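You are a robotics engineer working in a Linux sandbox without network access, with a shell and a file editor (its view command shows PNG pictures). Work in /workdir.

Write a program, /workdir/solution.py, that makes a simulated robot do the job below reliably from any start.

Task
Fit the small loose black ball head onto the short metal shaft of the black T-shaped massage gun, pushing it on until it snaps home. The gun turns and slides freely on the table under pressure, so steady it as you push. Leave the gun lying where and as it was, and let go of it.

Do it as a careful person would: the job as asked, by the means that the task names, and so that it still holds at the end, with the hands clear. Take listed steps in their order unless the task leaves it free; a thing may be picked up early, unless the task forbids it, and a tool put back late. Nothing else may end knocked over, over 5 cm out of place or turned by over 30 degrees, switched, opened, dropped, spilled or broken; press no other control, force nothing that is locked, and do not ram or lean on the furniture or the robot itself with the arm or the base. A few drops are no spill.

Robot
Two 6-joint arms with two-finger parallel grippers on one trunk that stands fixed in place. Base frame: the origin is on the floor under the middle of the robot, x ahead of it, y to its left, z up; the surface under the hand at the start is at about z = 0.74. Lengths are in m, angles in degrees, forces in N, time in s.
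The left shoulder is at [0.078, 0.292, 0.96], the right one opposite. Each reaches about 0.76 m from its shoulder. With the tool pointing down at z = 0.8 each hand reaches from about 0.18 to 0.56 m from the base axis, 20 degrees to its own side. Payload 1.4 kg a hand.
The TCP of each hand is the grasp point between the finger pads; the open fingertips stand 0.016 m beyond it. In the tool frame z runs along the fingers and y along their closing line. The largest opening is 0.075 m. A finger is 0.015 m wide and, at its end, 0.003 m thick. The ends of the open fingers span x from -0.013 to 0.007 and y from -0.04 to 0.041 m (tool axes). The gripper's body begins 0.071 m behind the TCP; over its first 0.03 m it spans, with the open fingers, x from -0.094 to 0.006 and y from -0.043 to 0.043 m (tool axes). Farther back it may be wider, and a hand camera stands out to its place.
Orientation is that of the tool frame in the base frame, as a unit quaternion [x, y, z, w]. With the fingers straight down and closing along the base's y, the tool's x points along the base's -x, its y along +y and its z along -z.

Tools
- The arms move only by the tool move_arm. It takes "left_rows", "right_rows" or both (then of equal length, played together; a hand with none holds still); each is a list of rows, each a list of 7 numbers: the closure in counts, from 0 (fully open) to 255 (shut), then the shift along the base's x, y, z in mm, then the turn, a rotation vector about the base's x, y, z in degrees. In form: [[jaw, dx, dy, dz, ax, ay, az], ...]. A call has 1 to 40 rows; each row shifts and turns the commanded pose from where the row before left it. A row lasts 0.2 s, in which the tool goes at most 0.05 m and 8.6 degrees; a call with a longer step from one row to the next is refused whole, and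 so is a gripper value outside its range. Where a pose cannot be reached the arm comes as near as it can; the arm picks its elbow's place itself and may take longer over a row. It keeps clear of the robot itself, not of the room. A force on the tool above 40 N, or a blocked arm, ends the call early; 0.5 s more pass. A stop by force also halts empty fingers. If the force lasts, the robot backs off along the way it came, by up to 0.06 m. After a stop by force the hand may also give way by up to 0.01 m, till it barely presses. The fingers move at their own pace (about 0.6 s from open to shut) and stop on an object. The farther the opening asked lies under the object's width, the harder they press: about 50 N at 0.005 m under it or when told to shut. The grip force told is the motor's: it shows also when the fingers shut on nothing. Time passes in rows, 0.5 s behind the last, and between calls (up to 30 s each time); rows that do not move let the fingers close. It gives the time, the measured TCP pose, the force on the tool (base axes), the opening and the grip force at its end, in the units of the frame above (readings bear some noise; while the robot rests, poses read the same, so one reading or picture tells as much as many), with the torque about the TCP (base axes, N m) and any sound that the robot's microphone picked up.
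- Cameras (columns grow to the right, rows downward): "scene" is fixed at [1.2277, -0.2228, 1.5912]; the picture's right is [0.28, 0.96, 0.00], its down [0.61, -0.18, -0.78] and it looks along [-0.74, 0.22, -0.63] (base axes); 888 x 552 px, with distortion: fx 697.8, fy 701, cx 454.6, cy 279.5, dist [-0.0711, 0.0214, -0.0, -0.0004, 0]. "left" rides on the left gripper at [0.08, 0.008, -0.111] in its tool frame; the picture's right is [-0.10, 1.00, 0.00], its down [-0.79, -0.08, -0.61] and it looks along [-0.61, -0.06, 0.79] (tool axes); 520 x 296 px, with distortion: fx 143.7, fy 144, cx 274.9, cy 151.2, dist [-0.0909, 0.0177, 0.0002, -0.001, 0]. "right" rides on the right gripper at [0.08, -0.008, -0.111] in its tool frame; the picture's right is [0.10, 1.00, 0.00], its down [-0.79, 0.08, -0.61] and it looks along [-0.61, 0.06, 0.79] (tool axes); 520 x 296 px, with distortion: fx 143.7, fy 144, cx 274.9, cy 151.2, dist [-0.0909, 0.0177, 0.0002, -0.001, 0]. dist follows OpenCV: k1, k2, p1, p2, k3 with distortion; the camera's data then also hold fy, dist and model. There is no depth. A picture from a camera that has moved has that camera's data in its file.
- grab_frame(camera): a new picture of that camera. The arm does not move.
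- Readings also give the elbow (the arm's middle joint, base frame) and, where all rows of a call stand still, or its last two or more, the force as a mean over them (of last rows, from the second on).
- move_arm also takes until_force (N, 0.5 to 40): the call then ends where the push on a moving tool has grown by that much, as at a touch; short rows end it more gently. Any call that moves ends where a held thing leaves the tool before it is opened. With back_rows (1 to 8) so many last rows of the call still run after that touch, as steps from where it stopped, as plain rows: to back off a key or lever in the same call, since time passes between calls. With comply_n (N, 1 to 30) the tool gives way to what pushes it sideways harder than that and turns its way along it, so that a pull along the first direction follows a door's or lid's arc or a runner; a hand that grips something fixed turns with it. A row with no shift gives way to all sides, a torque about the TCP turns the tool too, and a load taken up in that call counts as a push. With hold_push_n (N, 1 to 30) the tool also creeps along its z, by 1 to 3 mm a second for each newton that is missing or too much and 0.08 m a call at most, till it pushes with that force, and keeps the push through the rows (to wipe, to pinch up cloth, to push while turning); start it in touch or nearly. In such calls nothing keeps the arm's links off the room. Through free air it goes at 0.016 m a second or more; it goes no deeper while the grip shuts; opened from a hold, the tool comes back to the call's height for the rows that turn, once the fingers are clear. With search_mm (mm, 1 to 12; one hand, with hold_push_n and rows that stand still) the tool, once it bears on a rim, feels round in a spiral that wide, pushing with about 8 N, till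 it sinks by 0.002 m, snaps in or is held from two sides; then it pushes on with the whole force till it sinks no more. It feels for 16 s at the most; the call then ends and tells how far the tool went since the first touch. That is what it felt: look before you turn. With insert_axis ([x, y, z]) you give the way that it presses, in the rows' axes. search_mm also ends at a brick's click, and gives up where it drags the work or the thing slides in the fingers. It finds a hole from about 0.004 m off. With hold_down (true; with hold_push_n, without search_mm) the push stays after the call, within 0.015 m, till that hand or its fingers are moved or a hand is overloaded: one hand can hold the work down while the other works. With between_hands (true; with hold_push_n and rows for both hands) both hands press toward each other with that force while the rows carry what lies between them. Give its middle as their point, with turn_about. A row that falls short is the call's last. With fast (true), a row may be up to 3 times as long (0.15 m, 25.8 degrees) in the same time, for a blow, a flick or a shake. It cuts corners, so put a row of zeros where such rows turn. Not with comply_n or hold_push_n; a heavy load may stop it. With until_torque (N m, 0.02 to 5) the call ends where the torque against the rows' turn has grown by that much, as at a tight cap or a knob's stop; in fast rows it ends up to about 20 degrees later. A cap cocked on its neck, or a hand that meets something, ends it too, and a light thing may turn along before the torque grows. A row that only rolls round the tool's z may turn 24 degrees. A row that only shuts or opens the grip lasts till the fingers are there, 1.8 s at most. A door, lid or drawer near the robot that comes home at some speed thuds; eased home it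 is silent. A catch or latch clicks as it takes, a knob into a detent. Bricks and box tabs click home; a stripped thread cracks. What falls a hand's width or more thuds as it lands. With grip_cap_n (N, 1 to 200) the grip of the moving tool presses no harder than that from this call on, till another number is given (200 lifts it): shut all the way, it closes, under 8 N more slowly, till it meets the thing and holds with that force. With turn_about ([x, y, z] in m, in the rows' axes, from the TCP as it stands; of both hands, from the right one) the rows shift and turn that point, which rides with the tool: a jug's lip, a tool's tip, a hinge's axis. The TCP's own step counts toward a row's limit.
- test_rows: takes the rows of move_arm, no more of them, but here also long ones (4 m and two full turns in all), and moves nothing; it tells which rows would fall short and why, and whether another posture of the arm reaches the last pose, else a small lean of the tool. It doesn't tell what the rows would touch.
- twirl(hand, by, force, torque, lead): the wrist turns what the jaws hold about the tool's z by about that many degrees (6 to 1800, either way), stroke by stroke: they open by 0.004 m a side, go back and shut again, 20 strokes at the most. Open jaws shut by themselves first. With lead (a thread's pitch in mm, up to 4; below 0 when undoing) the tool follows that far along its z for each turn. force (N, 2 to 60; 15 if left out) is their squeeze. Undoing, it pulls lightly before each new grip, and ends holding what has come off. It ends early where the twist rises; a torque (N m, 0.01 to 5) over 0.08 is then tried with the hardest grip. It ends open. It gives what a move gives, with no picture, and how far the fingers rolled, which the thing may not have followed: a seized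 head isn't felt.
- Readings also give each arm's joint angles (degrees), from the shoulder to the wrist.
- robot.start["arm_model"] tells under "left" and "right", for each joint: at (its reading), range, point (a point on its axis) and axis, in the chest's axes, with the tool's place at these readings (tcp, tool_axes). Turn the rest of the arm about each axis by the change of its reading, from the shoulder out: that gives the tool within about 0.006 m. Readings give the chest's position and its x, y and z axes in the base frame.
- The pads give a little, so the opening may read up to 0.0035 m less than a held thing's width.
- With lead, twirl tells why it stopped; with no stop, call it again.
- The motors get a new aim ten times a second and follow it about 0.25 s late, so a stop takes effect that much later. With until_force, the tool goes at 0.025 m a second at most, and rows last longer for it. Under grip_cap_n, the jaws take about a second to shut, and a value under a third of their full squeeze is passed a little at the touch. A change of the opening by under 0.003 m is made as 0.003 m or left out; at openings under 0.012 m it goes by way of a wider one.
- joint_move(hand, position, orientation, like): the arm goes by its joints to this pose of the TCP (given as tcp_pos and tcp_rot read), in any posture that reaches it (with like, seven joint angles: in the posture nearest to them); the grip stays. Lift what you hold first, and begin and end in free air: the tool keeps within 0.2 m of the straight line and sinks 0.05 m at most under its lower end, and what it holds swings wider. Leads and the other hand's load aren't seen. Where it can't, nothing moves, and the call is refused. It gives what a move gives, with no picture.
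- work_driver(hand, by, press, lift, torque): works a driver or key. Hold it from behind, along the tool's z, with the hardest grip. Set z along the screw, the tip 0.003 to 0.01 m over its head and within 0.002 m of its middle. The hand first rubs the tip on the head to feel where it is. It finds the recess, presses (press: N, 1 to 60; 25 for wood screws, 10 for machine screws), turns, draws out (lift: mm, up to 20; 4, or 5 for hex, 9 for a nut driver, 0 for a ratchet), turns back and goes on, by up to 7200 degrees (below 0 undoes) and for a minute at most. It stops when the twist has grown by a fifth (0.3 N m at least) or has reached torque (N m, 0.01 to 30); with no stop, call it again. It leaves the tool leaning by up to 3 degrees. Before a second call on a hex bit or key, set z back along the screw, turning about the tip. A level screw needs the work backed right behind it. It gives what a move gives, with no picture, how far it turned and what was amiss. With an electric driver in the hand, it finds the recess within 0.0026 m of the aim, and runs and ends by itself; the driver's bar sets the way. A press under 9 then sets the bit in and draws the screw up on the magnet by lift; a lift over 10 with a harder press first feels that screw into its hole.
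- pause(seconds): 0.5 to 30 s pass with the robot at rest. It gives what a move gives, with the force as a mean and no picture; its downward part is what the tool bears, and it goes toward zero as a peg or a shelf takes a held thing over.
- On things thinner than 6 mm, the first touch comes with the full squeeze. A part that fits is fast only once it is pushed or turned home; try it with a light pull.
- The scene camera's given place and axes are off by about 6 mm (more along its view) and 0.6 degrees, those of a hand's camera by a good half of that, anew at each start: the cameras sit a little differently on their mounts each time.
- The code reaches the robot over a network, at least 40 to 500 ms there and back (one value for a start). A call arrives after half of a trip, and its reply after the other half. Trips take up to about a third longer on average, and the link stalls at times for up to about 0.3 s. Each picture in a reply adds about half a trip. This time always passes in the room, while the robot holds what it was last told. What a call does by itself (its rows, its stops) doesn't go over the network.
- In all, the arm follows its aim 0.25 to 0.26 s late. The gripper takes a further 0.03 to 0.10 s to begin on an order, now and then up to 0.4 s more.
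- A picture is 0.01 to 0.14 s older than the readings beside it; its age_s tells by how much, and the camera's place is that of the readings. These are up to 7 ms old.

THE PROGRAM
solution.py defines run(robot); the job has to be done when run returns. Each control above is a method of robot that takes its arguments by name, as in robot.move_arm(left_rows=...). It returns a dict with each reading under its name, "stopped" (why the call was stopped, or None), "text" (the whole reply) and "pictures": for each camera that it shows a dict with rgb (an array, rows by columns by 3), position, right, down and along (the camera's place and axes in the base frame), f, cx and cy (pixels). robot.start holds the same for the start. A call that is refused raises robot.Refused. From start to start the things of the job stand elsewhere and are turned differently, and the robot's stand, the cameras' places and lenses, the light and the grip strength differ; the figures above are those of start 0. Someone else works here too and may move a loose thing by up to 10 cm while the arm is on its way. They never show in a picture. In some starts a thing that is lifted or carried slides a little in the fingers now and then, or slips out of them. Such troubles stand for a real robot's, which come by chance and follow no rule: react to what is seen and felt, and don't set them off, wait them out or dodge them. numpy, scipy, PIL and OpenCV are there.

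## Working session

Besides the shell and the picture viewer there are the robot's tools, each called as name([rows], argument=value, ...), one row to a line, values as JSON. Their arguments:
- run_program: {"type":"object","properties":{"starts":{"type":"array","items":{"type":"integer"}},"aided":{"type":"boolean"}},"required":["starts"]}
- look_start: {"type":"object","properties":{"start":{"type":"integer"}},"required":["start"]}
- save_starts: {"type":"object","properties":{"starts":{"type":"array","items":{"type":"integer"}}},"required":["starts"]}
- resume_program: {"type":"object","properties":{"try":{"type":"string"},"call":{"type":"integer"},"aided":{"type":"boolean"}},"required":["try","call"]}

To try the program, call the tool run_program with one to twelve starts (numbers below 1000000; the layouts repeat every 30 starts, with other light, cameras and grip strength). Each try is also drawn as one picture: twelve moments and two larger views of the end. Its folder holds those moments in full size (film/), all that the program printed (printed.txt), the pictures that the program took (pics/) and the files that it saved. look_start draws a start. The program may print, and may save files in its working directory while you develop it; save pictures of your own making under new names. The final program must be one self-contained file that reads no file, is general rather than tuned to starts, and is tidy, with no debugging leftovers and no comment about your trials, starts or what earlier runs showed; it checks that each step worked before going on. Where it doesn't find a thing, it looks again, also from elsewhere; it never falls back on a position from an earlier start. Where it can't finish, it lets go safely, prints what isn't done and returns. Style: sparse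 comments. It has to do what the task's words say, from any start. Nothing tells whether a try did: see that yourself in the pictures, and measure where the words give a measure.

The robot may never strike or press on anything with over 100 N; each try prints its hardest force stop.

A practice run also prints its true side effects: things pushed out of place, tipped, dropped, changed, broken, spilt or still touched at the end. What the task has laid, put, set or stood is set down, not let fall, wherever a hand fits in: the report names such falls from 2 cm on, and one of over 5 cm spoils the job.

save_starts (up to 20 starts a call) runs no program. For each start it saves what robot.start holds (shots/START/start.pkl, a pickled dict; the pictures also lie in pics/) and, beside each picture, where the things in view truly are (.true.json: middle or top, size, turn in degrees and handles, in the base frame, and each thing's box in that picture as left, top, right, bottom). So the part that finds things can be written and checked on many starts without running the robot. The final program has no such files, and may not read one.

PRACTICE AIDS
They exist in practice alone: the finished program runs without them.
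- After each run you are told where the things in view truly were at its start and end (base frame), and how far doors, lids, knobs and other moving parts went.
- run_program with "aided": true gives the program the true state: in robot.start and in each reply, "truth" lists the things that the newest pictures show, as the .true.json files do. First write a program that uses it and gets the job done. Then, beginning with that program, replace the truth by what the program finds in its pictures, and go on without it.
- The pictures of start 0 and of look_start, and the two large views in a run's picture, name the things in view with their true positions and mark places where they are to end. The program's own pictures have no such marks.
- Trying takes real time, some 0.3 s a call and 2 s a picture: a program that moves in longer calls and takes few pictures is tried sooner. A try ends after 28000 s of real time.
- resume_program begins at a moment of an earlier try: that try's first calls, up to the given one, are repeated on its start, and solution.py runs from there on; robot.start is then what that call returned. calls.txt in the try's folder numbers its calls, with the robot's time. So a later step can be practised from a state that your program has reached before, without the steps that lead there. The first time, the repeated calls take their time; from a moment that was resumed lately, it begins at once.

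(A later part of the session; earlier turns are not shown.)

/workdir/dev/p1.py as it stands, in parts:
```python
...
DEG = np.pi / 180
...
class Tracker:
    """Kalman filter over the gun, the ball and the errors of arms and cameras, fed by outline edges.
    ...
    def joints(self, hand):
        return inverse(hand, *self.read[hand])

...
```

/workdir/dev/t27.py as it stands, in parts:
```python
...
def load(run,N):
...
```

```bash
cd /workdir; cat dev/p3.py
```

```text
# ---------------------------------------------------------------- doing

SHUT = 255
AWKWARD = 3.5  # the cost of a plan that is worth a second pick to avoid
BALL_SLACK, GUN_SLACK = np.array([0.002, 0.0007, 0.0016]), np.array([0.0025, 0.0015, 0.0025])
# Stages of lowering a hand: height over the grasp, multiple of the slack, opening.
GUN_STAGES = ((HOVER, 8, OPEN), (0.028, 2.5, OPEN), (0, 1, GUN_GAP))
BALL_STAGES = ((HOVER, 8, OPEN), (0.03, 4, OPEN), (0.01, 3, OPEN), (0.003, 1.5, 0.055), (0, 1, 0.046))
ANGLE_SLACK = 5 * DEG
# Small corrections spare the shoulder, whose friction is the greatest.
NIMBLE = np.array([1, 0, 1, 1, 1, 0.2])
# Forces up to these may be the joints' friction alone.
FRICTION = np.array([16, 16, 5.5])
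# Loads on the ball, toward the gun and down: to feel whether the shaft has caught it, and to push it home.
FEELS = ((3, 0), (3, 5), (-6, 0), (0, 5))
PUSHES = ((4, 5), (7, 11), (7, 17), (7, 22), (6, 27), (5, 32))
ASIDES = (0, 0.0025, -0.0025)  # where to aim beside the shaft, one attempt after another
# Places from which a hand can look at the table, y being to its own side.
LOOKOUTS = np.array([[0.36, 0.3, 1.03], [0.36, 0.06, 1.03], [0.34, 0.14, 0.9]])
EVERY_CAMERA = (*HANDS, "scene")


def strides(hand, joints):
    """The shifts (mm) and turns (degrees) from each posture to the next."""
    positions, axes = forward(hand, joints)
    return np.c_[1000 * np.diff(positions, axis=0), rotvec(axes[1:] @ np.swapaxes(axes[:-1], 1, 2)) / DEG]


class Arms:
    """Moves and looks, keeping the tracker up to date."""

    def __init__(self, robot):
        self.robot = robot
        self.tracker = Tracker(robot.start)
        self.aim = {hand: self.tracker.joints(hand) for hand in HANDS}
        self.jaw = {hand: 0 for hand in HANDS}
        self.holder, self.snapped = None, False
        pictures = robot.start["pictures"]
        for hand in HANDS:
            self.tracker.calibrate(hand, pictures[hand])
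        for camera in ("scene", *HANDS):
            self.tracker.see(camera, pictures[camera])
        self.planner = Planner(self.tracker)
        for camera in EVERY_CAMERA:
            self.planner.clutter.carve(camera, pictures[camera])

    @property
    def gun(self):
        return self.tracker.frame("gun")

    def listen(self, reply):
        heard = str(reply.get("heard", ""))
        if "snap" in heard or "pop" in heard:
            self.snapped = heard.rfind("snap") > heard.rfind("pop")
        return reply

    def move(self, paths, step=0.03, still=0):
        """Play paths of joint postures, one for each hand named; False if the robot cut them short."""
        corners = {hand: np.vstack([self.aim[hand], path]) for hand, path in paths.items()}
        if not all(np.isfinite(path).all() for path in corners.values()):
            return False
        rows = {hand: [] for hand in paths}
        for leg in range(len(next(iter(corners.values()))) - 1):
            tenths = np.vstack([strides(hand, np.linspace(*path[leg:leg + 2], 11)) for hand, path in corners.items()])
            count = int(10 * max(size(tenths[:, :3]).max() / 1000 / step, size(tenths[:, 3:]).max() / 7)) + 1
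            for hand, path in corners.items():
                rows[hand] += strides(hand, np.linspace(*path[leg:leg + 2], count + 1)).tolist()
        rows = {hand + "_rows": [[self.jaw[hand], *row] for row in rows[hand] + [[0] * 6] * still] for hand in paths}
        for first in range(0, len(next(iter(rows.values()))), 40):
            reply = self.listen(self.robot.move_arm(**{name: steps[first:first + 40] for name, steps in rows.items()}))
            self.tracker.follow(reply)
            short = [hand for hand in paths
                     if reply["stopped"] or any(key.startswith(hand + " hand out of reach") for key in reply)]
            if short:
                for hand in paths:
                    self.aim[hand] = self.tracker.joints(hand) if hand in short else corners[hand][-1]
                return False
        self.aim.update({hand: path[-1] for hand, path in corners.items()})
        return True

    def set_jaw(self, hand, gap):
        jaw, self.jaw[hand] = self.jaw[hand], int(SHUT * (1 - gap / OPEN))
        if jaw != self.jaw[hand]:
            self.move({hand: self.aim[hand]})

    def shift(self, hand, offset):
        position, axes = forward(hand, self.aim[hand])
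        for share in (1, 0.7, 0.4):
            joints = inverse(hand, position + share * offset, axes)
            if joint_margin(joints) > 0:
                return self.move({hand: joints}, 0.015)

    def play(self, moves):
        for hand, path in moves:
            if path is None or not self.move({hand: path[1:]}, 0.02 if hand == self.tracker.carrier else 0.035, 1):
                raise Trouble(f"the {hand} arm did not get through")

    def travel(self, hand, position, axes, above):
        """Go to a place `above` a tool pose."""
        goal, target = (inverse(hand, position + offset, axes) for offset in (above, 0))
        other = self.tracker.joints(OTHER[hand])
        if not np.isfinite([goal, target]).all():
            raise Trouble(f"a place is out of the {hand} hand's reach")
        if self.holder:
            self.play([(hand, self.planner.way(hand, self.aim[hand], goal, other)[1])])
        else:
            taken = self.planner.spheres(hand, np.array([goal, target]))
            self.play(self.planner.passage(hand, self.aim[hand], goal, taken, other))

    def step_aside(self, hand, postures, guns):
        """Move a hand clear of these postures of the other arm and these poses of the gun."""
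        centres, radii = self.planner.spheres(OTHER[hand], postures)
        tips = [on(gun, GUN_TIPS)[0] for gun in guns]
        taken = np.concatenate([centres, tips], 1), np.r_[radii, [0.04] * len(GUN_TIPS)]
        self.play(self.planner.passage(OTHER[hand], postures[0], postures[0], taken, self.tracker.joints(hand))[:-1])

    def flex(self, hand, force):
        """By how much to aim the soft joints beyond where they are for the tool to push with this force."""
        return self.tracker.levers[hand][:3].T @ force / STIFFNESS

    def correction(self, hand, offset):
        return NIMBLE * (np.linalg.pinv(self.tracker.levers[hand][:3] * NIMBLE) @ offset)

    def eased(self, hand, down):
        """The aim at which a hand presses down with just this force."""
        return self.aim[hand] + self.flex(hand, (self.tracker.force[hand][2] - down) * UP)

    def miss(self, hand, point, target, axes):
        """How far a point of the tool is from its target, and by what angle the tool is off."""
        position, now = self.tracker.frame(hand)
        return target - position - now @ point, size(rotvec(axes @ now.T))

    def within(self, hand, point, target, axes, slack):
        """`slack` holds the tolerated offsets as rows, at right angles to one another."""
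        offset, angle = self.miss(hand, point, target, axes)
        return size(slack @ offset / dot(slack, slack)) < 1 and angle < ANGLE_SLACK

    def relieve(self, hand):
        """Lift an empty hand that has come down on something."""
        excess = self.tracker.force[hand][2] - FRICTION[2]
        if excess > 0 and self.tracker.touch_table(hand):
            self.shift(hand, (0.003 + 0.001 * excess) * UP)
        elif excess > 3:
            raise Trouble(f"the {hand} hand met something")

    def steer(self, hand, point, target, axes, slack, tries=8):
        """Bring a point of the tool to a target, correcting by the readings for sag and friction."""
        for again in range(tries):
            if hand != self.tracker.carrier:
                self.relieve(hand)
            offset, angle = self.miss(hand, point, target, axes)
            stuck = again and any(-np.sign(offset) * self.tracker.force[hand] > FRICTION)
            home = self.snapped and hand == self.tracker.carrier
            if stuck or home or self.within(hand, point, target, axes, slack):
                return
            joints = self.tracker.joints(hand)
            if np.hypot(size(offset) / 0.01, angle / ANGLE_SLACK) > 1:
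                step = inverse(hand, *self.tracker.as_read(hand, target - axes @ point, axes)) - joints
            else:
                step = self.correction(hand, 0.85 * offset)
            if not self.move({hand: self.aim[hand] + step}, 0.012, 3):
                raise Trouble(f"the {hand} hand could not get where it had to be")

    def picture(self, camera):
        return self.listen(self.robot.grab_frame(camera=camera))["pictures"][camera]

    def look(self, *cameras):
        """The best that any of these cameras can tell of the gun and of the ball."""
        cameras = sorted(cameras, key=lambda camera: camera != self.tracker.carrier)
        reports = [self.tracker.see(camera, self.picture(camera)) for camera in cameras]
        telling = ("hidden", "missing", "seen").index
        return {thing: max((report[thing] for report in reports), key=telling) for thing in LOOSE}

    def go_to_lookout(self, hand, lookout):
        with suppress(Trouble):
            self.travel(hand, lookout * [1, np.sign(ARM_BASE[hand][1]), 1], turn(np.pi) @ tilted(20)[0], 0)

    def survey(self):
        """Look from both sides at what stands around the work."""
        for hand in HANDS:
            self.go_to_lookout(hand, LOOKOUTS[0])
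        for camera in EVERY_CAMERA:
            picture = self.picture(camera)
            self.tracker.see(camera, picture)
            self.planner.clutter.carve(camera, picture)

    def locate(self, thing):
        """Find a loose thing, if need be all over the table and from other places."""
        if self.look("scene")[thing] == "seen" or self.look(*HANDS)[thing] == "seen":
            return
        self.tracker.known.discard(thing)
        for lookout, hand in product(LOOKOUTS, [hand for hand in HANDS if hand != self.holder]):
            self.go_to_lookout(hand, lookout)
            if self.look("scene", hand)[thing] == "seen":
                return
        raise Trouble(f"the {thing} is nowhere to be seen")


class Job(Arms):
    def __init__(self, robot):
        super().__init__(robot)
        self.ball_rest = self.gun_rest = None
        self.ball_axes = np.eye(3)  # how the ball lies, or last lay
        self.ball_left = None  # where the fingers last let go of it
        self.tip = np.eye(3)  # the part of its tilt that is only supposed
        self.held_axes = None  # axes of the carrier at which the ball is upright
        self.fit_axes = None  # axes of the carrier at the shaft, in the gun frame
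        self.misses = 0

    def places(self):
        """Where the things that lie loose are."""
        tips = on(self.gun, GUN_TIPS)[0]
        return np.vstack([tips, self.tracker.frame("ball")[0]]) if not self.tracker.carrier else tips

    def line_up(self, hand, point, grasp, slack, height):
        """Steer an open hand to a height over its grasp; gives its camera's report, or None if a thing was moved."""
        places = self.places()
        for again in range(8):
            target, axes = grasp()
            if again or height < HOVER:
                self.steer(hand, point, target + height * UP, axes, slack[:, None] * axes.T)
            report = self.look(hand)
            if report["gun"] == "missing":
                self.look("scene")
            if size(self.places() - places).max() > 0.02:
                return None
            target, axes = grasp()
            if self.within(hand, point, target + height * UP, axes, 1.3 * slack[:, None] * axes.T):
                break
        return report

    def close_in(self, hand, thing, point, grasp, slack, stages):
        """Lower an open hand around a loose thing, looking on the way; False if something was moved meanwhile."""
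        self.set_jaw(hand, OPEN)
        target, axes = grasp()
        self.travel(hand, target - axes @ point, axes, HOVER * UP)
        for height, wide, gap in stages:
            self.set_jaw(hand, gap)
            report = self.line_up(hand, point, grasp, wide * slack, height)
            if not report or report[thing] == "missing" or (report[thing] == "hidden" and height == HOVER):
                self.set_jaw(hand, OPEN)
                self.shift(hand, (HOVER - height) * UP)
                return False
        return True

    def fetch_ball(self):
        def grasp():
            return self.tracker.frame("ball")[0], plan["pick"]
        for _ in range(6):
            for thing in LOOSE:
                self.locate(thing)
            self.follow_roll()
            plan = self.planner.plan((self.tracker.frame("ball")[0], self.ball_axes))
            if np.isinf(plan["cost"]):
                if upright(self.ball_axes):
                    self.draw_gun_near()
                else:  # settle for undoing a part of the ball's tilt
                    self.ball_axes = rot(0.35 * np.cross(self.ball_axes[:, 2], UP)) @ self.ball_axes
                continue
            hand = plan["carrier"]
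            if self.close_in(hand, "ball", BALL_IN_TOOL, grasp, BALL_SLACK, BALL_STAGES):
                self.ball_rest = self.tracker.frame("ball")[0]
                self.grip_ball(hand)
                self.shift(hand, HOVER * UP)
                self.check_ball()
                self.look(hand)
                return
        raise Trouble("the ball could not be picked up")

    def draw_gun_near(self):
        """Slide a gun that lies too far out for two hands part of the way toward them."""
        way = np.r_[WORK_SPOT - self.tracker.state[:2], 0]
        if size(way) < 0.08:
            raise Trouble("no posture lets both hands work on the gun")
        place = self.gun[0] + 0.06 * unit(way), self.gun[1]
        if self.grip_gun(*self.planner.grip_to_slide(HANDS, place)):
            self.slide_gun(place, 0.02)
            self.release_gun()

    def grip_ball(self, hand):
        self.held_axes = self.ball_axes.T @ self.tracker.frame(hand)[1]
        self.set_jaw(hand, 0)
        self.tracker.take_ball(hand)
        self.check_ball()

    def loosen_ball(self, gap):
        hand = self.tracker.carrier
        self.ball_left, self.ball_axes = self.tracker.frame("ball")[0], self.tracker.frame(hand)[1] @ self.held_axes.T
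        self.set_jaw(hand, gap)

    def follow_roll(self):
        """A ball that lies a little way from where it was let go has rolled there."""
        if self.ball_left is not None:
            way, self.ball_left = np.cross(UP, self.tracker.frame("ball")[0] - self.ball_left), None
            if 0.0045 < size(way) < 0.035:
                self.ball_axes = rot(way / BALL_RADIUS) @ self.ball_axes

    def has_ball(self):
        return 0.02 < self.tracker.gap[self.tracker.carrier] < 0.033

    def check_ball(self):
        if not self.has_ball():
            raise Trouble("the ball is not in the fingers")

    def take_both(self):
        """Pick the ball up, anew if the gun comes to lie awkwardly for it, and grip the gun; gives its work pose."""
        for _ in range(6):
            if not self.tracker.carrier:
                self.fetch_ball()
            self.locate("gun")
            plan = self.planner.plan(held=self.held_axes)
            if plan["cost"] > AWKWARD:
                ball = self.planner.set_down(self.tracker.carrier, self.ball_rest, self.ball_axes, self.held_axes)
                if plan["cost"] >= self.planner.plan(ball)["cost"] + AWKWARD:
                    self.put_ball_back()
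                    continue
            lay = self.grip_gun(OTHER[plan["carrier"]], *plan["hold"])
            if lay:
                return plan["place"] or lay
        raise Trouble("the gun could not be gripped")

    def grip_gun(self, hand, position, axes):
        """Gives the pose in which the gun lay, or None if it was moved meanwhile."""
        def grasp():
            return on(self.gun, position + axes @ GUN_IN_TOOL, axes)
        if not self.close_in(hand, "gun", GUN_IN_TOOL, grasp, GUN_SLACK, GUN_STAGES):
            return None
        self.look("scene")
        lay = self.gun
        self.gun_rest = self.gun_rest or lay
        self.set_jaw(hand, 0)
        self.holder = hand
        self.tracker.gripped.add("gun")
        self.tracker.loosen(GUN, [0.0015, 0.0015, 0.0005, 0.005, 0.01, 0.03])
        self.check_gun()
        self.look(hand)
        return lay

    def has_gun(self):
        return 0.03 < self.tracker.gap[self.holder] < 0.047

    def check_gun(self):
        if not self.has_gun():
            raise Trouble("the gun is not in the fingers")

    def slide_gun(self, place, slack):
        """Slide the gripped gun over the table to a pose, or as far toward it as the hand reaches."""
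        hand = self.holder
        for _ in range(6):
            gun, (position, axes) = self.gun, self.tracker.frame(hand)
            if straying(gun, place) < slack:
                return
            grip = (position - gun[0]) @ gun[1], gun[1].T @ axes
            poses = [between(gun, place, share) for share in np.linspace(0, 1, 2 + int(straying(gun, place) / 0.02))]
            path = np.array([inverse(hand, *self.tracker.as_read(hand, *on(pose, *grip))) for pose in poses])
            reach = np.argmax(np.r_[joint_margin(path) < -5 * DEG, True])
            if reach < 2:
                return
            path, poses = np.clip(path[:reach], JOINT_MIN, JOINT_MAX), poses[:reach]
            self.step_aside(OTHER[hand], path, poses)
            arrived = self.move({hand: path[1:] + self.aim[hand] - path[0]}, 0.012, 1)
            self.tracker.carry_gun(hand, (position, axes))
            self.check_gun()
            self.look(hand, "scene")
            if not arrived:
                raise Trouble("the gun could not be slid")

    def bring_ball(self, offset, slack, cameras):
        """Steer the ball to an offset from its seat until the cameras agree that it is there."""
        hand, axes = self.tracker.carrier, self.fit_axes
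        for _ in range(4):
            if self.snapped:
                return
            limits = np.array(slack)[:, None] * self.gun[1].T
            self.steer(hand, self.tracker.state[BALL], *on(self.gun, SEAT + offset, axes), limits, 5)
            self.check_ball()
            self.look(*cameras)
            if self.within(hand, self.tracker.state[BALL], *on(self.gun, SEAT + offset, axes), 1.4 * limits):
                return

    def press(self, rest, along, down):
        """From the postures `rest`, press the ball toward the gun and down while the holder bears against it."""
        shaft = self.gun[1][:, 0]
        loads = {self.tracker.carrier: -along * shaft - down * UP,
                 self.holder: 0.5 * along * shaft - (0.5 * abs(along) + 0.4 * max(down, -2 * down)) * UP}
        self.move({hand: rest[hand] + self.flex(hand, load) for hand, load in loads.items()}, 0.008, 2)
        self.tracker.unsettle(1.4)
        self.check_ball()

    def withstands(self, loads):
        """Put one load after another on the ball; True if it snapped home or stayed on the shaft throughout."""
        hand = self.tracker.carrier
        rest, stayed = {**self.aim, hand: self.eased(hand, 1.5)}, True
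        for along, down in loads:
            if stayed and not self.snapped:
                self.press(rest, along, down)
                stayed = self.snapped or self.on_shaft()
        if stayed:
            self.press(rest, 0, 0)
        else:
            self.move({**rest, hand: rest[hand] + self.correction(hand, self.gun[1] @ [0.012, 0, 0.002])}, 0.008)
        return stayed

    def on_shaft(self, slack=0.006):
        self.look(*HANDS)
        offset = self.tracker.ball_on_gun() - SEAT
        return size(offset[:2]) < slack and -0.003 < offset[2] < 0.009

    def seek_shaft(self):
        """Offer the ball to the shaft till it snaps home or is caught."""
        for aside in ASIDES:
            self.bring_ball([0.01, aside, 0.001], [0.003, 0.002, 0.0025], EVERY_CAMERA)
            for height in (-0.0015, 0.0025):
                self.bring_ball([0.0007, aside, height], [0.0018, 0.001, 0.0015], HANDS)
            if self.withstands(FEELS) and (self.snapped or self.on_shaft(0.003)):
                return
            self.check_gun()
        self.misses += 1
        raise Trouble("the ball does not go onto the shaft")

    def suppose_toppled(self):
        """Take it that the ball had tipped unnoticed before it was picked up, after each miss toward another side."""
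        lay, held = self.ball_axes @ self.tip.T, self.tip @ self.held_axes
        about = turn((self.misses - 2) * 140 * DEG) @ unit(np.cross(UP, held[:, 1]))
        self.tip = rot(about * BALL_TOPPLED * (1 if upright(lay) else 0.55))
        self.ball_axes, self.held_axes = lay @ self.tip, self.tip.T @ held

    def regrip_ball(self):
        """Let the caught ball come square on the shaft, and take it again."""
        hand = self.tracker.carrier
        axes = self.tracker.frame(hand)[1]
        self.loosen_ball(LOOSE_GAP)
        self.tracker.seat_ball(0.003)
        if self.on_shaft():
            self.line_up(hand, BALL_IN_TOOL, lambda: (self.tracker.frame("ball")[0], axes), BALL_SLACK, 0)
        if not self.on_shaft():
            self.tracker.lose_ball()
            raise Trouble("the ball fell off the shaft")
        self.ball_axes, self.tip, self.misses = np.eye(3), np.eye(3), 0
        self.grip_ball(hand)
        self.fit_axes = self.gun[1].T @ self.held_axes

    def fit_ball(self):
        hand = self.tracker.carrier
        self.fit_axes, path = self.planner.approach(self.aim[hand], self.held_axes)
        self.play([(hand, path)])
        self.check_ball()
        self.look(*EVERY_CAMERA)
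        self.bring_ball([0.02, 0, 0.022], [0.005] * 3, [hand])
        for _ in range(4):
            self.seek_shaft()
            if not self.snapped:
                self.regrip_ball()
                self.withstands(PUSHES)
            if self.snapped:
                return
        raise Trouble("the ball did not snap home")

    def release_ball(self):
        hand = self.tracker.carrier
        if self.snapped:
            self.loosen_ball(LOOSE_GAP)
            self.tracker.seat_ball(0.001)
            away, closing = self.gun[1] @ APPROACH, self.tracker.frame(hand)[1][:, 1]
            self.shift(hand, away - (away @ closing) * closing)
        else:
            self.loosen_ball(BALL_GAP)
            self.set_jaw(hand, OPEN)
            self.tracker.lose_ball()
            self.shift(hand, HOVER * UP)
        self.look(*HANDS)

    def release_gun(self):
        hand, self.holder = self.holder, None
        self.set_jaw(hand, GUN_GAP)
        self.tracker.gripped.discard("gun")
        self.tracker.settle_gun(0.002)
        position, axes = self.tracker.read[hand]
        with suppress(Trouble):
            self.step_aside(OTHER[hand], inverse(hand, position + 0.04 * UP, axes)[None], [self.gun])
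        self.shift(hand, HOVER * UP)

    def clear_hands(self):
        for hand in HANDS:
            with suppress(Trouble):
                self.step_aside(hand, self.tracker.joints(OTHER[hand])[None], [self.gun])

    def leave_gun(self):
        """Put the gun back as it lay, should it have left that pose, and let go of it."""
        for _ in range(4):
            if self.holder:
                with suppress(Trouble):
                    self.slide_gun(self.gun_rest, 0.005)
                self.release_gun()
            self.clear_hands()
            self.locate("gun")
            if straying(self.gun, self.gun_rest) < 0.015:
                return
            empty = [hand for hand in HANDS if hand != self.tracker.carrier]
            self.grip_gun(*self.planner.grip_to_slide(empty, self.gun_rest))
        raise Trouble("the gun does not lie as it did")

    def check_fit(self):
        if self.look(*EVERY_CAMERA)["ball"] == "missing" or not self.snapped:
            self.tracker.lose_ball()
            popped, self.snapped = not self.snapped, False
            self.locate("ball")
            if popped or size(self.tracker.ball_on_gun() - SEAT) > 0.015:
                raise Trouble("the ball came off again")

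    def work(self):
        """Do whatever is still left to do."""
        if not self.snapped:
            if self.holder:
                self.leave_gun()
            self.slide_gun(self.take_both(), 0.012)
            self.fit_ball()
            self.release_ball()
        self.leave_gun()
        self.check_fit()

    def back_off(self):
        """After trouble: note what has left the fingers and lift the hands that hold nothing down."""
        self.planner.care = min(2 * self.planner.care, 4)
        if self.tracker.carrier and (self.snapped or not self.has_ball()):
            self.release_ball()
        elif self.tracker.bearer == "gun" and not self.snapped:
            self.tracker.lose_ball()
        elif self.tracker.carrier and self.misses > 1:
            self.suppose_toppled()
        if self.holder and not self.has_gun():
            self.release_gun()
        for hand in HANDS:
            if hand != self.holder:
                if hand != self.tracker.carrier:
                    self.set_jaw(hand, OPEN)
                self.shift(hand, max(TABLE + 0.08 - self.tracker.read[hand][0][2], 0) * UP)

    def put_ball_back(self):
        hand = self.tracker.carrier
        place, ball_axes = self.planner.set_down(hand, self.ball_rest, self.ball_axes, self.held_axes)
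        point, axes = self.tracker.state[BALL].copy(), ball_axes @ self.held_axes
        self.travel(hand, place - axes @ point, axes, HOVER * UP)
        self.steer(hand, point, place + 0.008 * UP, axes, 0.004 * np.eye(3))
        self.look(hand)
        self.steer(hand, point, place - 0.001 * UP, axes, np.diag([0.004, 0.004, 0.001]), 4)
        self.release_ball()

    def give_up(self):
        if self.gun_rest:
            with suppress(Trouble):
                self.leave_gun()
        if self.holder:
            self.release_gun()
        if self.tracker.carrier:
            self.put_ball_back()
        self.clear_hands()


def run(robot):
    job, troubles = Job(robot), (Trouble, robot.Refused)
    job.survey()
    for _ in range(12):
        try:
            return job.work()
        except troubles as trouble:
            reason = trouble
            with suppress(*troubles):
                job.back_off()
    with suppress(*troubles):
        job.give_up()
    print(f"Not done: {'the gun is not back in place' if job.snapped else 'the ball head is not fitted'} ({reason}).")
```

```bash
cd /workdir; cat dev/p2.py; cat dev/replay.py; cat runs/077_start168/calls.txt | cut -c1-200
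```

```text
# ---------------------------------------------------------------- planning

OPEN, GUN_GAP, LOOSE_GAP, BALL_GAP = 0.075, 0.064, 0.045, 0.035
BALL_IN_TOOL = np.array([-0.001, 0, 0.0085])
GUN_IN_TOOL = np.array([0, 0, 0.006])
HOVER = 0.06
LEANS = np.arange(-30, 46, 5)
APPROACH = np.array([0.025, 0, 0.045])
# Grips on the gun: x, y, heading of the hand's camera side in degrees, and how poorly each takes the push.
GUN_GRIPS = np.array([[-0.093, 0, 0, 0.3], [-0.093, 0, 180, 0.3], [-0.06, -0.042, 90, 0], [-0.06, -0.058, 90, 0.3],
                      [-0.06, -0.07, 270, 1.2], [-0.06, -0.088, 270, 2]])
GUN_TIPS = np.array([SEAT, BARREL[0], HANDLE[0], HANDLE[1], (HANDLE[0] + HANDLE[1]) / 2])
SLIDE_COST = 0.8


def tilted(lean, side=0):
    """Axes of a tool that points down with its camera toward +x, leant that way and tipped sideways (degrees)."""
    return Rotation.from_euler("YX", np.c_[lean, 180 + side + 0 * lean], degrees=True).as_matrix()


def upright(axes):
    return axes[2, 2] > np.cos(BALL_TOPPLED / 2)


def shortfall(value, least, enough):
    """0 where a clearance is ample, rising to 1 where it is just bearable, infinite below that."""
    return np.where(value >= least, (np.maximum(enough - value, 0) / (enough - least)) ** 2, np.inf)


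def beam_distance(points):
    return size(np.maximum(points[..., ::2] - BEAM_CORNER, 0))


def separation(a, b):
    """Clearance between each posture in a and each in b, both given as (centres, radii)."""
    flat = b[0].reshape(-1, 3)
    return np.array([((cdist(centres, flat) - a[1][:, None]).min(0).reshape(-1, len(b[1])) - b[1]).min(1)
                     for centres in a[0].reshape(-1, len(a[1]), 3)])


def between(first, second, share):
    """The gun's pose part way along a slide."""
    middles = [origin + axes @ GUN_MIDDLE for origin, axes in (first, second)]
    axes = turn(share * rotvec(second[1] @ first[1].T)[2]) @ first[1]
    return middles[0] + share * (middles[1] - middles[0]) * [1, 1, 0] - axes @ GUN_MIDDLE, axes


def on(gun, points, axes=np.eye(3)):
    """Points and axes that are given in the gun's frame, in the base frame."""
    return gun[0] + points @ gun[1].T, gun[1] @ axes


def straying(first, second):
    """How far any end of the gun differs between two poses."""
    return size((on(first, GUN_TIPS)[0] - on(second, GUN_TIPS)[0])[:, :2]).max()


class Planner:
    def __init__(self, tracker):
        self.tracker, self.clutter = tracker, Clutter(tracker)
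        self.care = 1  # the weight of clearances against other costs
        self.dead_ends = []  # poses of the gun in which the ball could not be brought to it

    def crowding(self, centres, radii):
        """The cost of being near other things; it stays finite, as their extent is only roughly known."""
        return 50 * np.maximum(2 - self.clutter.distance(centres) / radii, 0) ** 2 @ radii

    def room(self, centres, radii, gun=None):
        """Each sphere's clearance from the table, the gun and the robot's beam."""
        gun = gun or self.tracker.frame("gun")
        return centres[..., 2] - TABLE - radii, gun_distance(centres, gun) - radii, beam_distance(centres) - radii

    def rate(self, hand, positions, axes, gap, above, gun=None):
        """Joints at and `above` tool poses, and their costs."""
        joints, raised = inverse(hand, positions, axes), inverse(hand, positions + above, axes)
        cost = shortfall(np.minimum(joint_margin(joints), joint_margin(raised)), 4 * DEG, 22 * DEG)
        centres, radii = arm_spheres(hand, np.nan_to_num(joints), gap)
        table, gun, beam = self.room(centres, radii, gun)
        beam = np.minimum(beam, beam_distance(centres + above) - radii)
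        cost += shortfall(table[:, FINGER_PARTS:].min(1), 0.008, 0.025) + 1.5 * shortfall(table.min(1), 0.001, 0.006)
        cost += 0.5 * shortfall(gun.min(1), 0.002, 0.008) + shortfall(beam.min(1), 0.015, 0.04)
        cost += self.crowding(centres, radii)
        return np.nan_to_num(joints), np.nan_to_num(raised), self.care * cost

    def holds(self, hand, gun):
        """Ways to grip the gun where it lies: tool poses in the gun frame and costs."""
        index, lean, side = grid(range(len(GUN_GRIPS)), LEANS, range(-16, 17, 8)).T
        grips = GUN_GRIPS[index.astype(int)]
        axes = turn(grips[:, 2] * DEG) @ tilted(lean, side)
        positions = grips[:, :3] * [1, 1, 0] - axes @ GUN_IN_TOOL
        cost = self.rate(hand, *on(gun, positions, axes), GUN_GAP, HOVER * UP)[2]
        cost += grips[:, 3] + (lean / 70) ** 2 + (side / 30) ** 2
        return positions[cost < np.inf], axes[cost < np.inf], cost[cost < np.inf]

    def slides(self, hand, positions, axes, first, second):
        """For each grip, the joints after sliding the gun between two poses, and the cost of the worst moment."""
        poses = [between(first, second, share) for share in np.linspace(0, 1, 6)]
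        joints, _, costs = zip(*(self.rate(hand, *on(gun, positions, axes), GUN_GAP, 0.01 * UP, gun) for gun in poses))
        hits = np.array([(self.clutter.distance(on(gun, GUN_TIPS)[0]) < 0.03).sum() for gun in poses])
        smooth = abs(np.diff(joints, axis=0)).max((0, 2)) < 1
        return joints[-1], np.where(smooth, np.max(costs, 0) - costs[0], np.inf) + 1.5 * (hits.max() - hits[0])

    def grip_to_slide(self, hands, place):
        """The hand and the grip that suit best for sliding the gun to a pose."""
        best, lying = (np.inf, None), self.tracker.frame("gun")
        for hand in hands:
            positions, axes, cost = self.holds(hand, lying)
            if len(cost):
                cost = cost + self.slides(hand, positions, axes, lying, place)[1]
                if cost.min() < best[0]:
                    best = cost.min(), (hand, positions[cost.argmin()], axes[cost.argmin()])
        if not best[1]:
            raise Trouble("no grip lets the gun be slid")
        return best[1]

    def fits(self, hand, tilts, gun):
        """Ways to offer the ball: index of the tilt, joints before the shaft, axes in the gun frame, spheres, costs."""
        index, heading = grid(range(len(tilts)), range(0, 360, 6)).T
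        index = index.astype(int)
        axes = turn(heading * DEG) @ tilts[index]
        skew = np.arctan2(abs(axes[:, 0, 1]), abs(axes[:, 1, 1]))
        usable = (skew < 37 * DEG) & (axes[:, 0, 0] < 0)
        index, axes, skew = index[usable], axes[usable], skew[usable]
        poses = on(gun, SEAT - axes @ BALL_IN_TOOL, axes)
        joints, raised, cost = self.rate(hand, *poses, BALL_GAP, gun[1] @ APPROACH, gun)
        centres, radii = arm_spheres(hand, np.stack([joints, raised], 1), BALL_GAP)
        cost += self.care * self.crowding(centres[:, 1], radii)
        spheres = centres.reshape(len(joints), -1, 3), np.r_[radii, radii]
        cost += 3 * min(np.sign(ARM_BASE[hand][1]) * gun[1][1, 0], 0) ** 2  # the arms would have to cross
        return index, raised, axes, spheres, cost + (skew / (45 * DEG)) ** 2 + 0.3 * (1 + axes[:, 2, 2])

    def picks(self, hand, ball, tilts):
        """Ways to pick the ball up, a row of headings for each tilt: joints, axes and costs."""
        axes = (ball[1] @ turn(np.arange(0, 360, 10) * DEG) @ tilts[:, None]).reshape(-1, 3, 3)
        joints, _, cost = self.rate(hand, ball[0] - axes @ BALL_IN_TOOL, axes, 0.055, HOVER * UP)
        cost += shortfall(-abs(axes[:, 2, 1]), -0.06, 0)
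        return joints.reshape(len(tilts), -1, 6), axes.reshape(len(tilts), -1, 3, 3), cost.reshape(len(tilts), -1)

    def set_down(self, hand, near, lay, held):
        """A free place close to `near`, and axes at which the ball lies still: as it lay, unless that was upright."""
        steps, across = np.arange(-0.1, 0.101, 0.02), unit(held[:, 1] * [1, 1, 0])
        tips = np.array([rot(way * BALL_TOPPLED * across) for way in (-1, 1)] if upright(lay) else [lay])
        x, y, heading, tip = grid(steps, steps, np.arange(0, 360, 20) * DEG, range(len(tips))).T
        places, ball_axes = near + np.c_[x, y, 0 * x], turn(heading) @ tips[tip.astype(int)]
        axes = ball_axes @ held
        cost = self.rate(hand, places - axes @ BALL_IN_TOOL, axes, LOOSE_GAP, HOVER * UP)[2] + axes[:, 2, 2]
        cost += 10 * np.hypot(x, y) + 2 * shortfall(gun_distance(places, self.tracker.frame("gun")), 0.025, 0.08)
        return places[cost.argmin()], ball_axes[cost.argmin()]

    def places(self, gun):
        """Poses in which to work on the gun and their costs: first where it lies, then ever farther slid and turned."""
        middle = gun[0] + gun[1] @ GUN_MIDDLE
        places = [(0, gun)]
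        for share, angle in grid((0, 0.5, 1), np.arange(-160, 161, 20) * DEG):
            shift, axes = share * np.r_[WORK_SPOT - middle[:2], 0], turn(angle) @ gun[1]
            places.append((SLIDE_COST + 2 * size(shift) + 0.3 * abs(angle), (middle + shift - axes @ GUN_MIDDLE, axes)))
        places = [(cost + sum(straying(place, end) < 0.03 for end in self.dead_ends), place) for cost, place in places]
        return sorted(places, key=lambda place: place[0])

    def plan(self, ball=None, held=None):
        """The best postures for both hands, given the lying ball's pose or the carrier's axes with the ball upright."""
        best, lying = {"cost": np.inf}, self.tracker.frame("gun")
        carriers, tilts = (HANDS, tilted(LEANS)) if held is None else ([self.tracker.carrier], held[None])
        holds = {carrier: self.holds(OTHER[carrier], lying) for carrier in carriers}
        picks = {carrier: self.picks(carrier, ball, tilts) for carrier in carriers if held is None}
        for (detour, place), carrier in product(self.places(lying), carriers):
            positions, hold_axes, hold_cost = holds[carrier]
            if detour + hold_cost.min(initial=np.inf) >= best["cost"]:
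                continue
            tilt, joints, _, fit_spheres, fit_cost = self.fits(carrier, tilts, place)
            if held is None:
                pick_joints, pick_axes, pick_cost = picks[carrier]
                pick_cost = 0.7 * pick_cost[tilt] + 0.1 * (pick_joints[tilt, :, 5] - joints[:, 5:]) ** 2
                fit_cost = fit_cost + pick_cost.min(1)
            if detour + hold_cost.min() + fit_cost.min() >= best["cost"]:
                continue
            hold_joints, slide_cost = self.slides(OTHER[carrier], positions, hold_axes, lying, place)
            hold_cost = hold_cost + slide_cost + detour
            for i in np.argsort(hold_cost):
                hopeful = np.flatnonzero(fit_cost + hold_cost[i] < best["cost"])
                if not len(hopeful):
                    break
                holder = arm_spheres(OTHER[carrier], hold_joints[i], LOOSE_GAP)
                apart = separation(holder, (fit_spheres[0][hopeful], fit_spheres[1]))[0]
                cost = hold_cost[i] + fit_cost[hopeful] + 2 * self.care * shortfall(apart, 0.015, 0.05)
                j = hopeful[cost.argmin()]
                if cost.min() < best["cost"]:
                    best = {"cost": cost.min(), "carrier": carrier, "place": None if place is lying else place,
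                            "hold": (positions[i], hold_axes[i]),
                            "pick": pick_axes[tilt[j], pick_cost[j].argmin()] if held is None else held}
        return best

    def spheres(self, hand, joints):
        return arm_spheres(hand, joints, self.tracker.gap[hand])

    def way(self, hand, start, goal, other):
        """Cost and corners of the best path between two postures, with the other arm at the joints `other`."""
        ends = forward(hand, np.array([start, goal]))
        home = unit(ARM_BASE[hand] * [1, 1.3, 0] - ends[0] * [1, 1, 0])
        paths = [np.array([start, goal])]
        if np.array_equal(start, goal):
            return 0, paths[0]
        for lift, back, forth in grid((0, 0.04, 0.09, 0.15), (0, 0.06, 0.14), (0, 0.06, 0.14))[1:]:
            shifted = inverse(hand, ends[0] + lift * UP + home * [[back], [forth]], ends[1])
            paths += [np.array([start, *shifted, goal]), np.array([start, shifted.mean(0), goal])]
        best = np.inf, None
        for path in paths:
            length = size(np.diff(forward(hand, path)[0], axis=0)).sum()
            if joint_margin(path[1:]).min() < 2 * DEG or not length < best[0]:
                continue
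            legs = [np.linspace(a, b, 48 // (len(path) - 1)) for a, b in zip(path, path[1:])]
            centres, radii = self.spheres(hand, np.vstack(legs))
            table, gun, beam = (values.min(1) for values in self.room(centres, radii))
            arm = separation(self.spheres(OTHER[hand], other), (centres, radii))[0]
            lack = [max(min(enough, *values[[0, -1]]) - values.min(), 0) for values, enough in
                    ((table, 0.04), (gun, 0.025), (beam, 0.03), (arm, 0.045), (-self.crowding(centres, radii) / 50, 0))]
            cost = length + 20 * sum(lack)
            clear_of_robot = all(gaps.min() > min(0.012, gaps[0] - 0.003) for gaps in (arm, beam))
            if cost < best[0] and min(table.min(), gun.min()) > -0.005 and clear_of_robot:
                best = cost, path
        return best

    def approach(self, start, held):
        """With the gun held: the carrier's axes for fitting, in the gun frame, and its path toward the shaft."""
        hand, gun = self.tracker.carrier, self.tracker.frame("gun")
        other = self.tracker.joints(OTHER[hand])
        _, goals, axes, spheres, costs = self.fits(hand, held[None], gun)
        costs += 2 * self.care * shortfall(separation(self.spheres(OTHER[hand], other), spheres)[0], 0.012, 0.05)
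        for i in np.argsort(costs)[:np.isfinite(costs).sum()]:
            path = self.way(hand, start, goals[i], other)[1]
            if path is not None:
                return axes[i], path
        self.dead_ends.append(gun)
        raise Trouble("there is no way for the ball to the shaft")

    def passage(self, hand, start, goal, taken, other):
        """Paths that bring a hand to `goal`, the other arm first getting out of its way and of the spheres `taken`."""
        swing = 1 if hand == "right" else -1
        position, axes = forward(OTHER[hand], other)
        inward = unit((ARM_BASE[OTHER[hand]] - position) * [1, 1, 0])
        offsets = grid((0, 0.04, 0.1, 0.16), (0, 0.05, 0.1, 0.15), np.arange(0, 1.3, 0.15))
        asides = inverse(OTHER[hand], position + offsets[:, :2] @ [UP, inward], np.tile(axes, (len(offsets), 1, 1)))
        asides[:, 0] += swing * offsets[:, 2]
        asides = np.vstack([other, asides[1:][joint_margin(asides[1:]) > 3 * DEG]])
        spheres = self.spheres(OTHER[hand], asides)
        apart = separation(taken, spheres).min(0)
        _, gun, beam = (values.min(1) for values in self.room(*spheres))
        costs = size(forward(OTHER[hand], asides)[0] - position) + shortfall(apart, 0.012, 0.06)
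        costs[1:] += 0.05 + (shortfall(np.minimum(gun, beam), 0.015, 0.04) + 0.5 * self.crowding(*spheres))[1:]
        best = np.inf, None
        for i in np.argsort(costs)[:12]:
            if costs[i] + size(forward(hand, goal)[0] - forward(hand, start)[0]) < best[0]:
                first = self.way(OTHER[hand], other, asides[i], start) if i else (0, None)
                second = self.way(hand, start, goal, asides[i])
                cost = costs[i] + 0.3 * first[0] + second[0]
                if cost < best[0]:
                    best = cost, [(OTHER[hand], first[1])] * bool(i) + [(hand, second[1])]
        if best[1] is None:
            raise Trouble(f"no clear way for the {hand} arm")
        return best[1]
"""replay.py [-v] RUNGLOB... : feed recorded events to the tracker in p1.py"""
import sys,pickle,glob,time,os,numpy as np
os.environ['OMP_NUM_THREADS']='1'
exec(open(os.environ.get('P1','/workdir/dev/p1.py')).read())
np.set_printoptions(precision=1,suppress=True,linewidth=250,sign=' ')
_fit=Tracker.fit
def fit(s,*a):
    r=_fit(s,*a); s.fits=getattr(s,'fits',[])+[r]; return r
Tracker.fit=fit
V='-v' in sys.argv; N=[int(a[2:]) for a in sys.argv if a.startswith('-n')]
for d in [d for p in sys.argv[1:] if p[0]!='-' for d in sorted(glob.glob(f'/workdir/runs/{p}'))]:
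    st,EV=pickle.load(open(d+'/events.pkl','rb')); k=Tracker(st); E=[]; t0=time.time(); miss=0; ns=0; Q=[]
    for name,a,T,n,g in EV:
        if N and n>N[0]: break
        if name=='follow' and n==0: continue
        if name in('see','follow'): k.gripped=set(g)
        k.fits=[]; r=getattr(k,name)(*a); k.last=([f[2:] for f in k.fits if f[0] is k.state]+[(0,{})])[0]
        if name=='see' and 'gun' in k.last[1]: Q.append((k.last[1]['gun'][0]/k.last[1]['gun'][1],k.last[0]))
        if name=='see' and 'massage gun' in T and 'ball head' in T:
            gn,b=T['massage gun'],T['ball head']; G=turn(gn['yaw']*DEG); t=np.array(gn['centre'])+G@[.046,.047,.001]
            true=(np.array(b['centre'])-t)@G*1000; e=k.ball_on_gun()*1000-true; f=k.frame('gun'); ns+=1
            miss+=sum(v=='missing' for v in r.values())
            if k.carrier==a[0] and size(true-[28,0,0])<30 and 'gun' in g: E.append(e)
            if V: print(f"{n:3d} {a[0][:5]:5s} {r['gun'][0]}{r['ball'][0]} c{k.last[0]:.0f}",' '.join(f'{t[0]}{v[0]*100:.0f}/{v[1]*100:.0f}' for t,v in k.last[1].items()),f'true{true} err{e} dg{(f[0]-t)*1000}{np.degrees(rotvec(f[1]@G.T))[2]:.1f}')
    E=np.array(E).reshape(-1,3)
    print(os.path.basename(d),f'n{len(E)} missing{miss}',*(['mean',E.mean(0),'max',abs(E).max(0)] if len(E) else []),f'{(time.time()-t0)/ns:.2f}s gun{len(Q)}/{ns} share{np.mean(Q,0)[0]:.2f} clash{np.mean(Q,0)[1]:.1f}')
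1 7.8 s move_arm
2 9.8 s move_arm
3 9.9 s grab_frame
4 10.3 s grab_frame
5 10.8 s grab_frame
6 11.4 s grab_frame
7 11.7 s grab_frame
8 19.0 s move_arm
9 19.1 s grab_frame
10 19.7 s grab_frame
11 21.6 s move_arm
12 21.7 s grab_frame
13 22.3 s grab_frame
14 24.4 s move_arm
15 24.4 s grab_frame
16 25.1 s grab_frame
17 27.4 s move_arm
18 27.4 s grab_frame
19 27.8 s grab_frame
20 29.3 s move_arm
21 30.7 s move_arm
22 32.0 s move_arm
23 33.4 s move_arm
24 34.8 s move_arm
25 36.1 s move_arm
26 36.2 s grab_frame
```

```bash
cd /workdir/dev; cat > /tmp/d168.py <<'EOF'
import sys,pickle,numpy as np
exec(open('/workdir/dev/p1.py').read())
np.set_printoptions(precision=1,suppress=True,linewidth=250,sign=' ')
st,EV=pickle.load(open('/workdir/runs/077_start168/events.pkl','rb')); k=Tracker(st)
for name,a,T,n,g in EV:
    if name=='follow' and n==0: continue
    if name in('see','follow'): k.gripped=set(g)
    try: r=getattr(k,name)(*a)
    except Exception as e: print('EXC',n,name,e); break
    if name=='follow': print(n,'read',np.array(a[0]['left_joint angles']),'inv',k.joints('left')/DEG, np.isfinite(k.state).all())
    elif name=='see': print(n,a[0],r,k.joints('left')/DEG,np.isfinite(k.state).all())
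EOF
python /tmp/d168.py; ls /workdir/runs/077_start168/pics | head -40
```

```text
0 scene {'gun': 'seen', 'ball': 'seen'} [-28.7  11.9  81.9  73.6   0.3 -28.2] True
0 left {'gun': 'seen', 'ball': 'seen'} [-28.7  11.9  81.9  73.6   0.3 -28.2] True
0 right {'gun': 'hidden', 'ball': 'seen'} [-28.7  11.9  81.9  73.6   0.3 -28.2] True
1 read [ 0.6 -1.7  0.  96.  66.8 90.5  0.8] inv [-0.6 -1.7 82.2 66.9  0.6 -0.8] True
2 read [ 0.6 -1.7  0.  95.9 66.8 90.6  0.8] inv [-0.6 -1.8 82.2 66.8  0.6 -0.8] True
3 left {'gun': 'seen', 'ball': 'seen'} [-0.5 -1.7 82.1 66.9  0.5 -0.8] True
4 right {'gun': 'seen', 'ball': 'seen'} [-0.5 -1.7 82.1 66.9  0.5 -0.8] True
5 scene {'gun': 'seen', 'ball': 'seen'} [-0.5 -1.7 82.1 66.9  0.5 -0.8] True
6 scene {'gun': 'seen', 'ball': 'seen'} [-0.5 -1.7 82.1 66.9  0.5 -0.8] True
7 scene {'gun': 'seen', 'ball': 'seen'} [-0.5 -1.7 82.1 66.9  0.5 -0.8] True
8 read [ 53.1  71.2   0.   37.4  67.3 119.  -97.6] inv [-53.   70.9  24.   67.1  28.9  97.7] True
9 left {'gun': 'missing', 'ball': 'seen'} [-53.1  71.9  22.3  67.9  29.   97.5] True
10 scene {'gun': 'missing', 'ball': 'seen'} [-53.1  71.9  22.3  67.9  29.   97.5] True
11 read [  53.3   77.1    0.    28.5   74.1  120.6 -101.7] inv [-53.3  77.1  14.8  74.1  30.5 101.7] True
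12 left {'gun': 'missing', 'ball': 'seen'} [-53.3  78.1  12.8  75.   30.6 101.7] True
13 scene {'gun': 'missing', 'ball': 'seen'} [-53.3  78.1  12.8  75.   30.6 101.7] True
14 read [  53.5   78.2    0.    30.5   70.1  120.7 -101.6] inv [-53.5  78.2  16.6  70.2  30.7 101.6] True
15 left {'gun': 'missing', 'ball': 'seen'} [-53.5  79.1  14.8  71.   30.8 101.6] True
16 scene {'gun': 'missing', 'ball': 'seen'} [-53.5  79.1  14.8  71.   30.8 101.6] True
17 read [  53.5   83.7    0.    25.3   70.3  120.6 -101.9] inv [-53.5  84.   10.8  70.8  30.6 101.9] True
18 left {'gun': 'missing', 'ball': 'seen'} [-53.6  85.1   8.7  71.7  30.7 101.9] True
19 scene {'gun': 'missing', 'ball': 'seen'} [-53.6  85.1   8.7  71.7  30.7 101.9] True
20 read [  53.5   83.2    0.    26.7   69.5  120.6 -102. ] inv [-53.5  83.1  13.1  69.4  30.7 101.9] True
21 read [  53.4   83.9    0.    25.6   69.1  120.2 -102.4] inv [-53.4  84.   11.6  69.2  30.2 102.5] True
22 read [  53.4   84.8    0.    25.    69.7  120.2 -102.4] inv [-53.4  85.   10.8  70.   30.3 102.4] True
23 read [  53.4   85.7    0.    23.7   70.4  120.3 -102.4] inv [-53.4  85.7   9.9  70.5  30.2 102.4] True
24 read [  53.5   84.8    0.    25.4   69.5  120.4 -102.4] inv [-53.5  84.4  12.3  69.1  30.4 102.5] True
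25 read [  53.5   86.8    0.    20.6   72.2  120.9 -102.4] inv [-53.5  86.7   7.2  72.1  30.9 102.5] True
000_left.json
000_left.png
000_right.json
000_right.png
000_scene.json
000_scene.png
004_left.json
004_left.png
005_right.json
005_right.png
006_scene.json
006_scene.png
007_scene.json
007_scene.png
008_scene.json
008_scene.png
011_left.json
011_left.png
012_scene.json
012_scene.png
014_left.json
014_left.png
015_scene.json
015_scene.png
017_left.json
017_left.png
018_scene.json
018_scene.png
020_left.json
020_left.png
021_scene.json
021_scene.png
029_left.json
029_left.png
```

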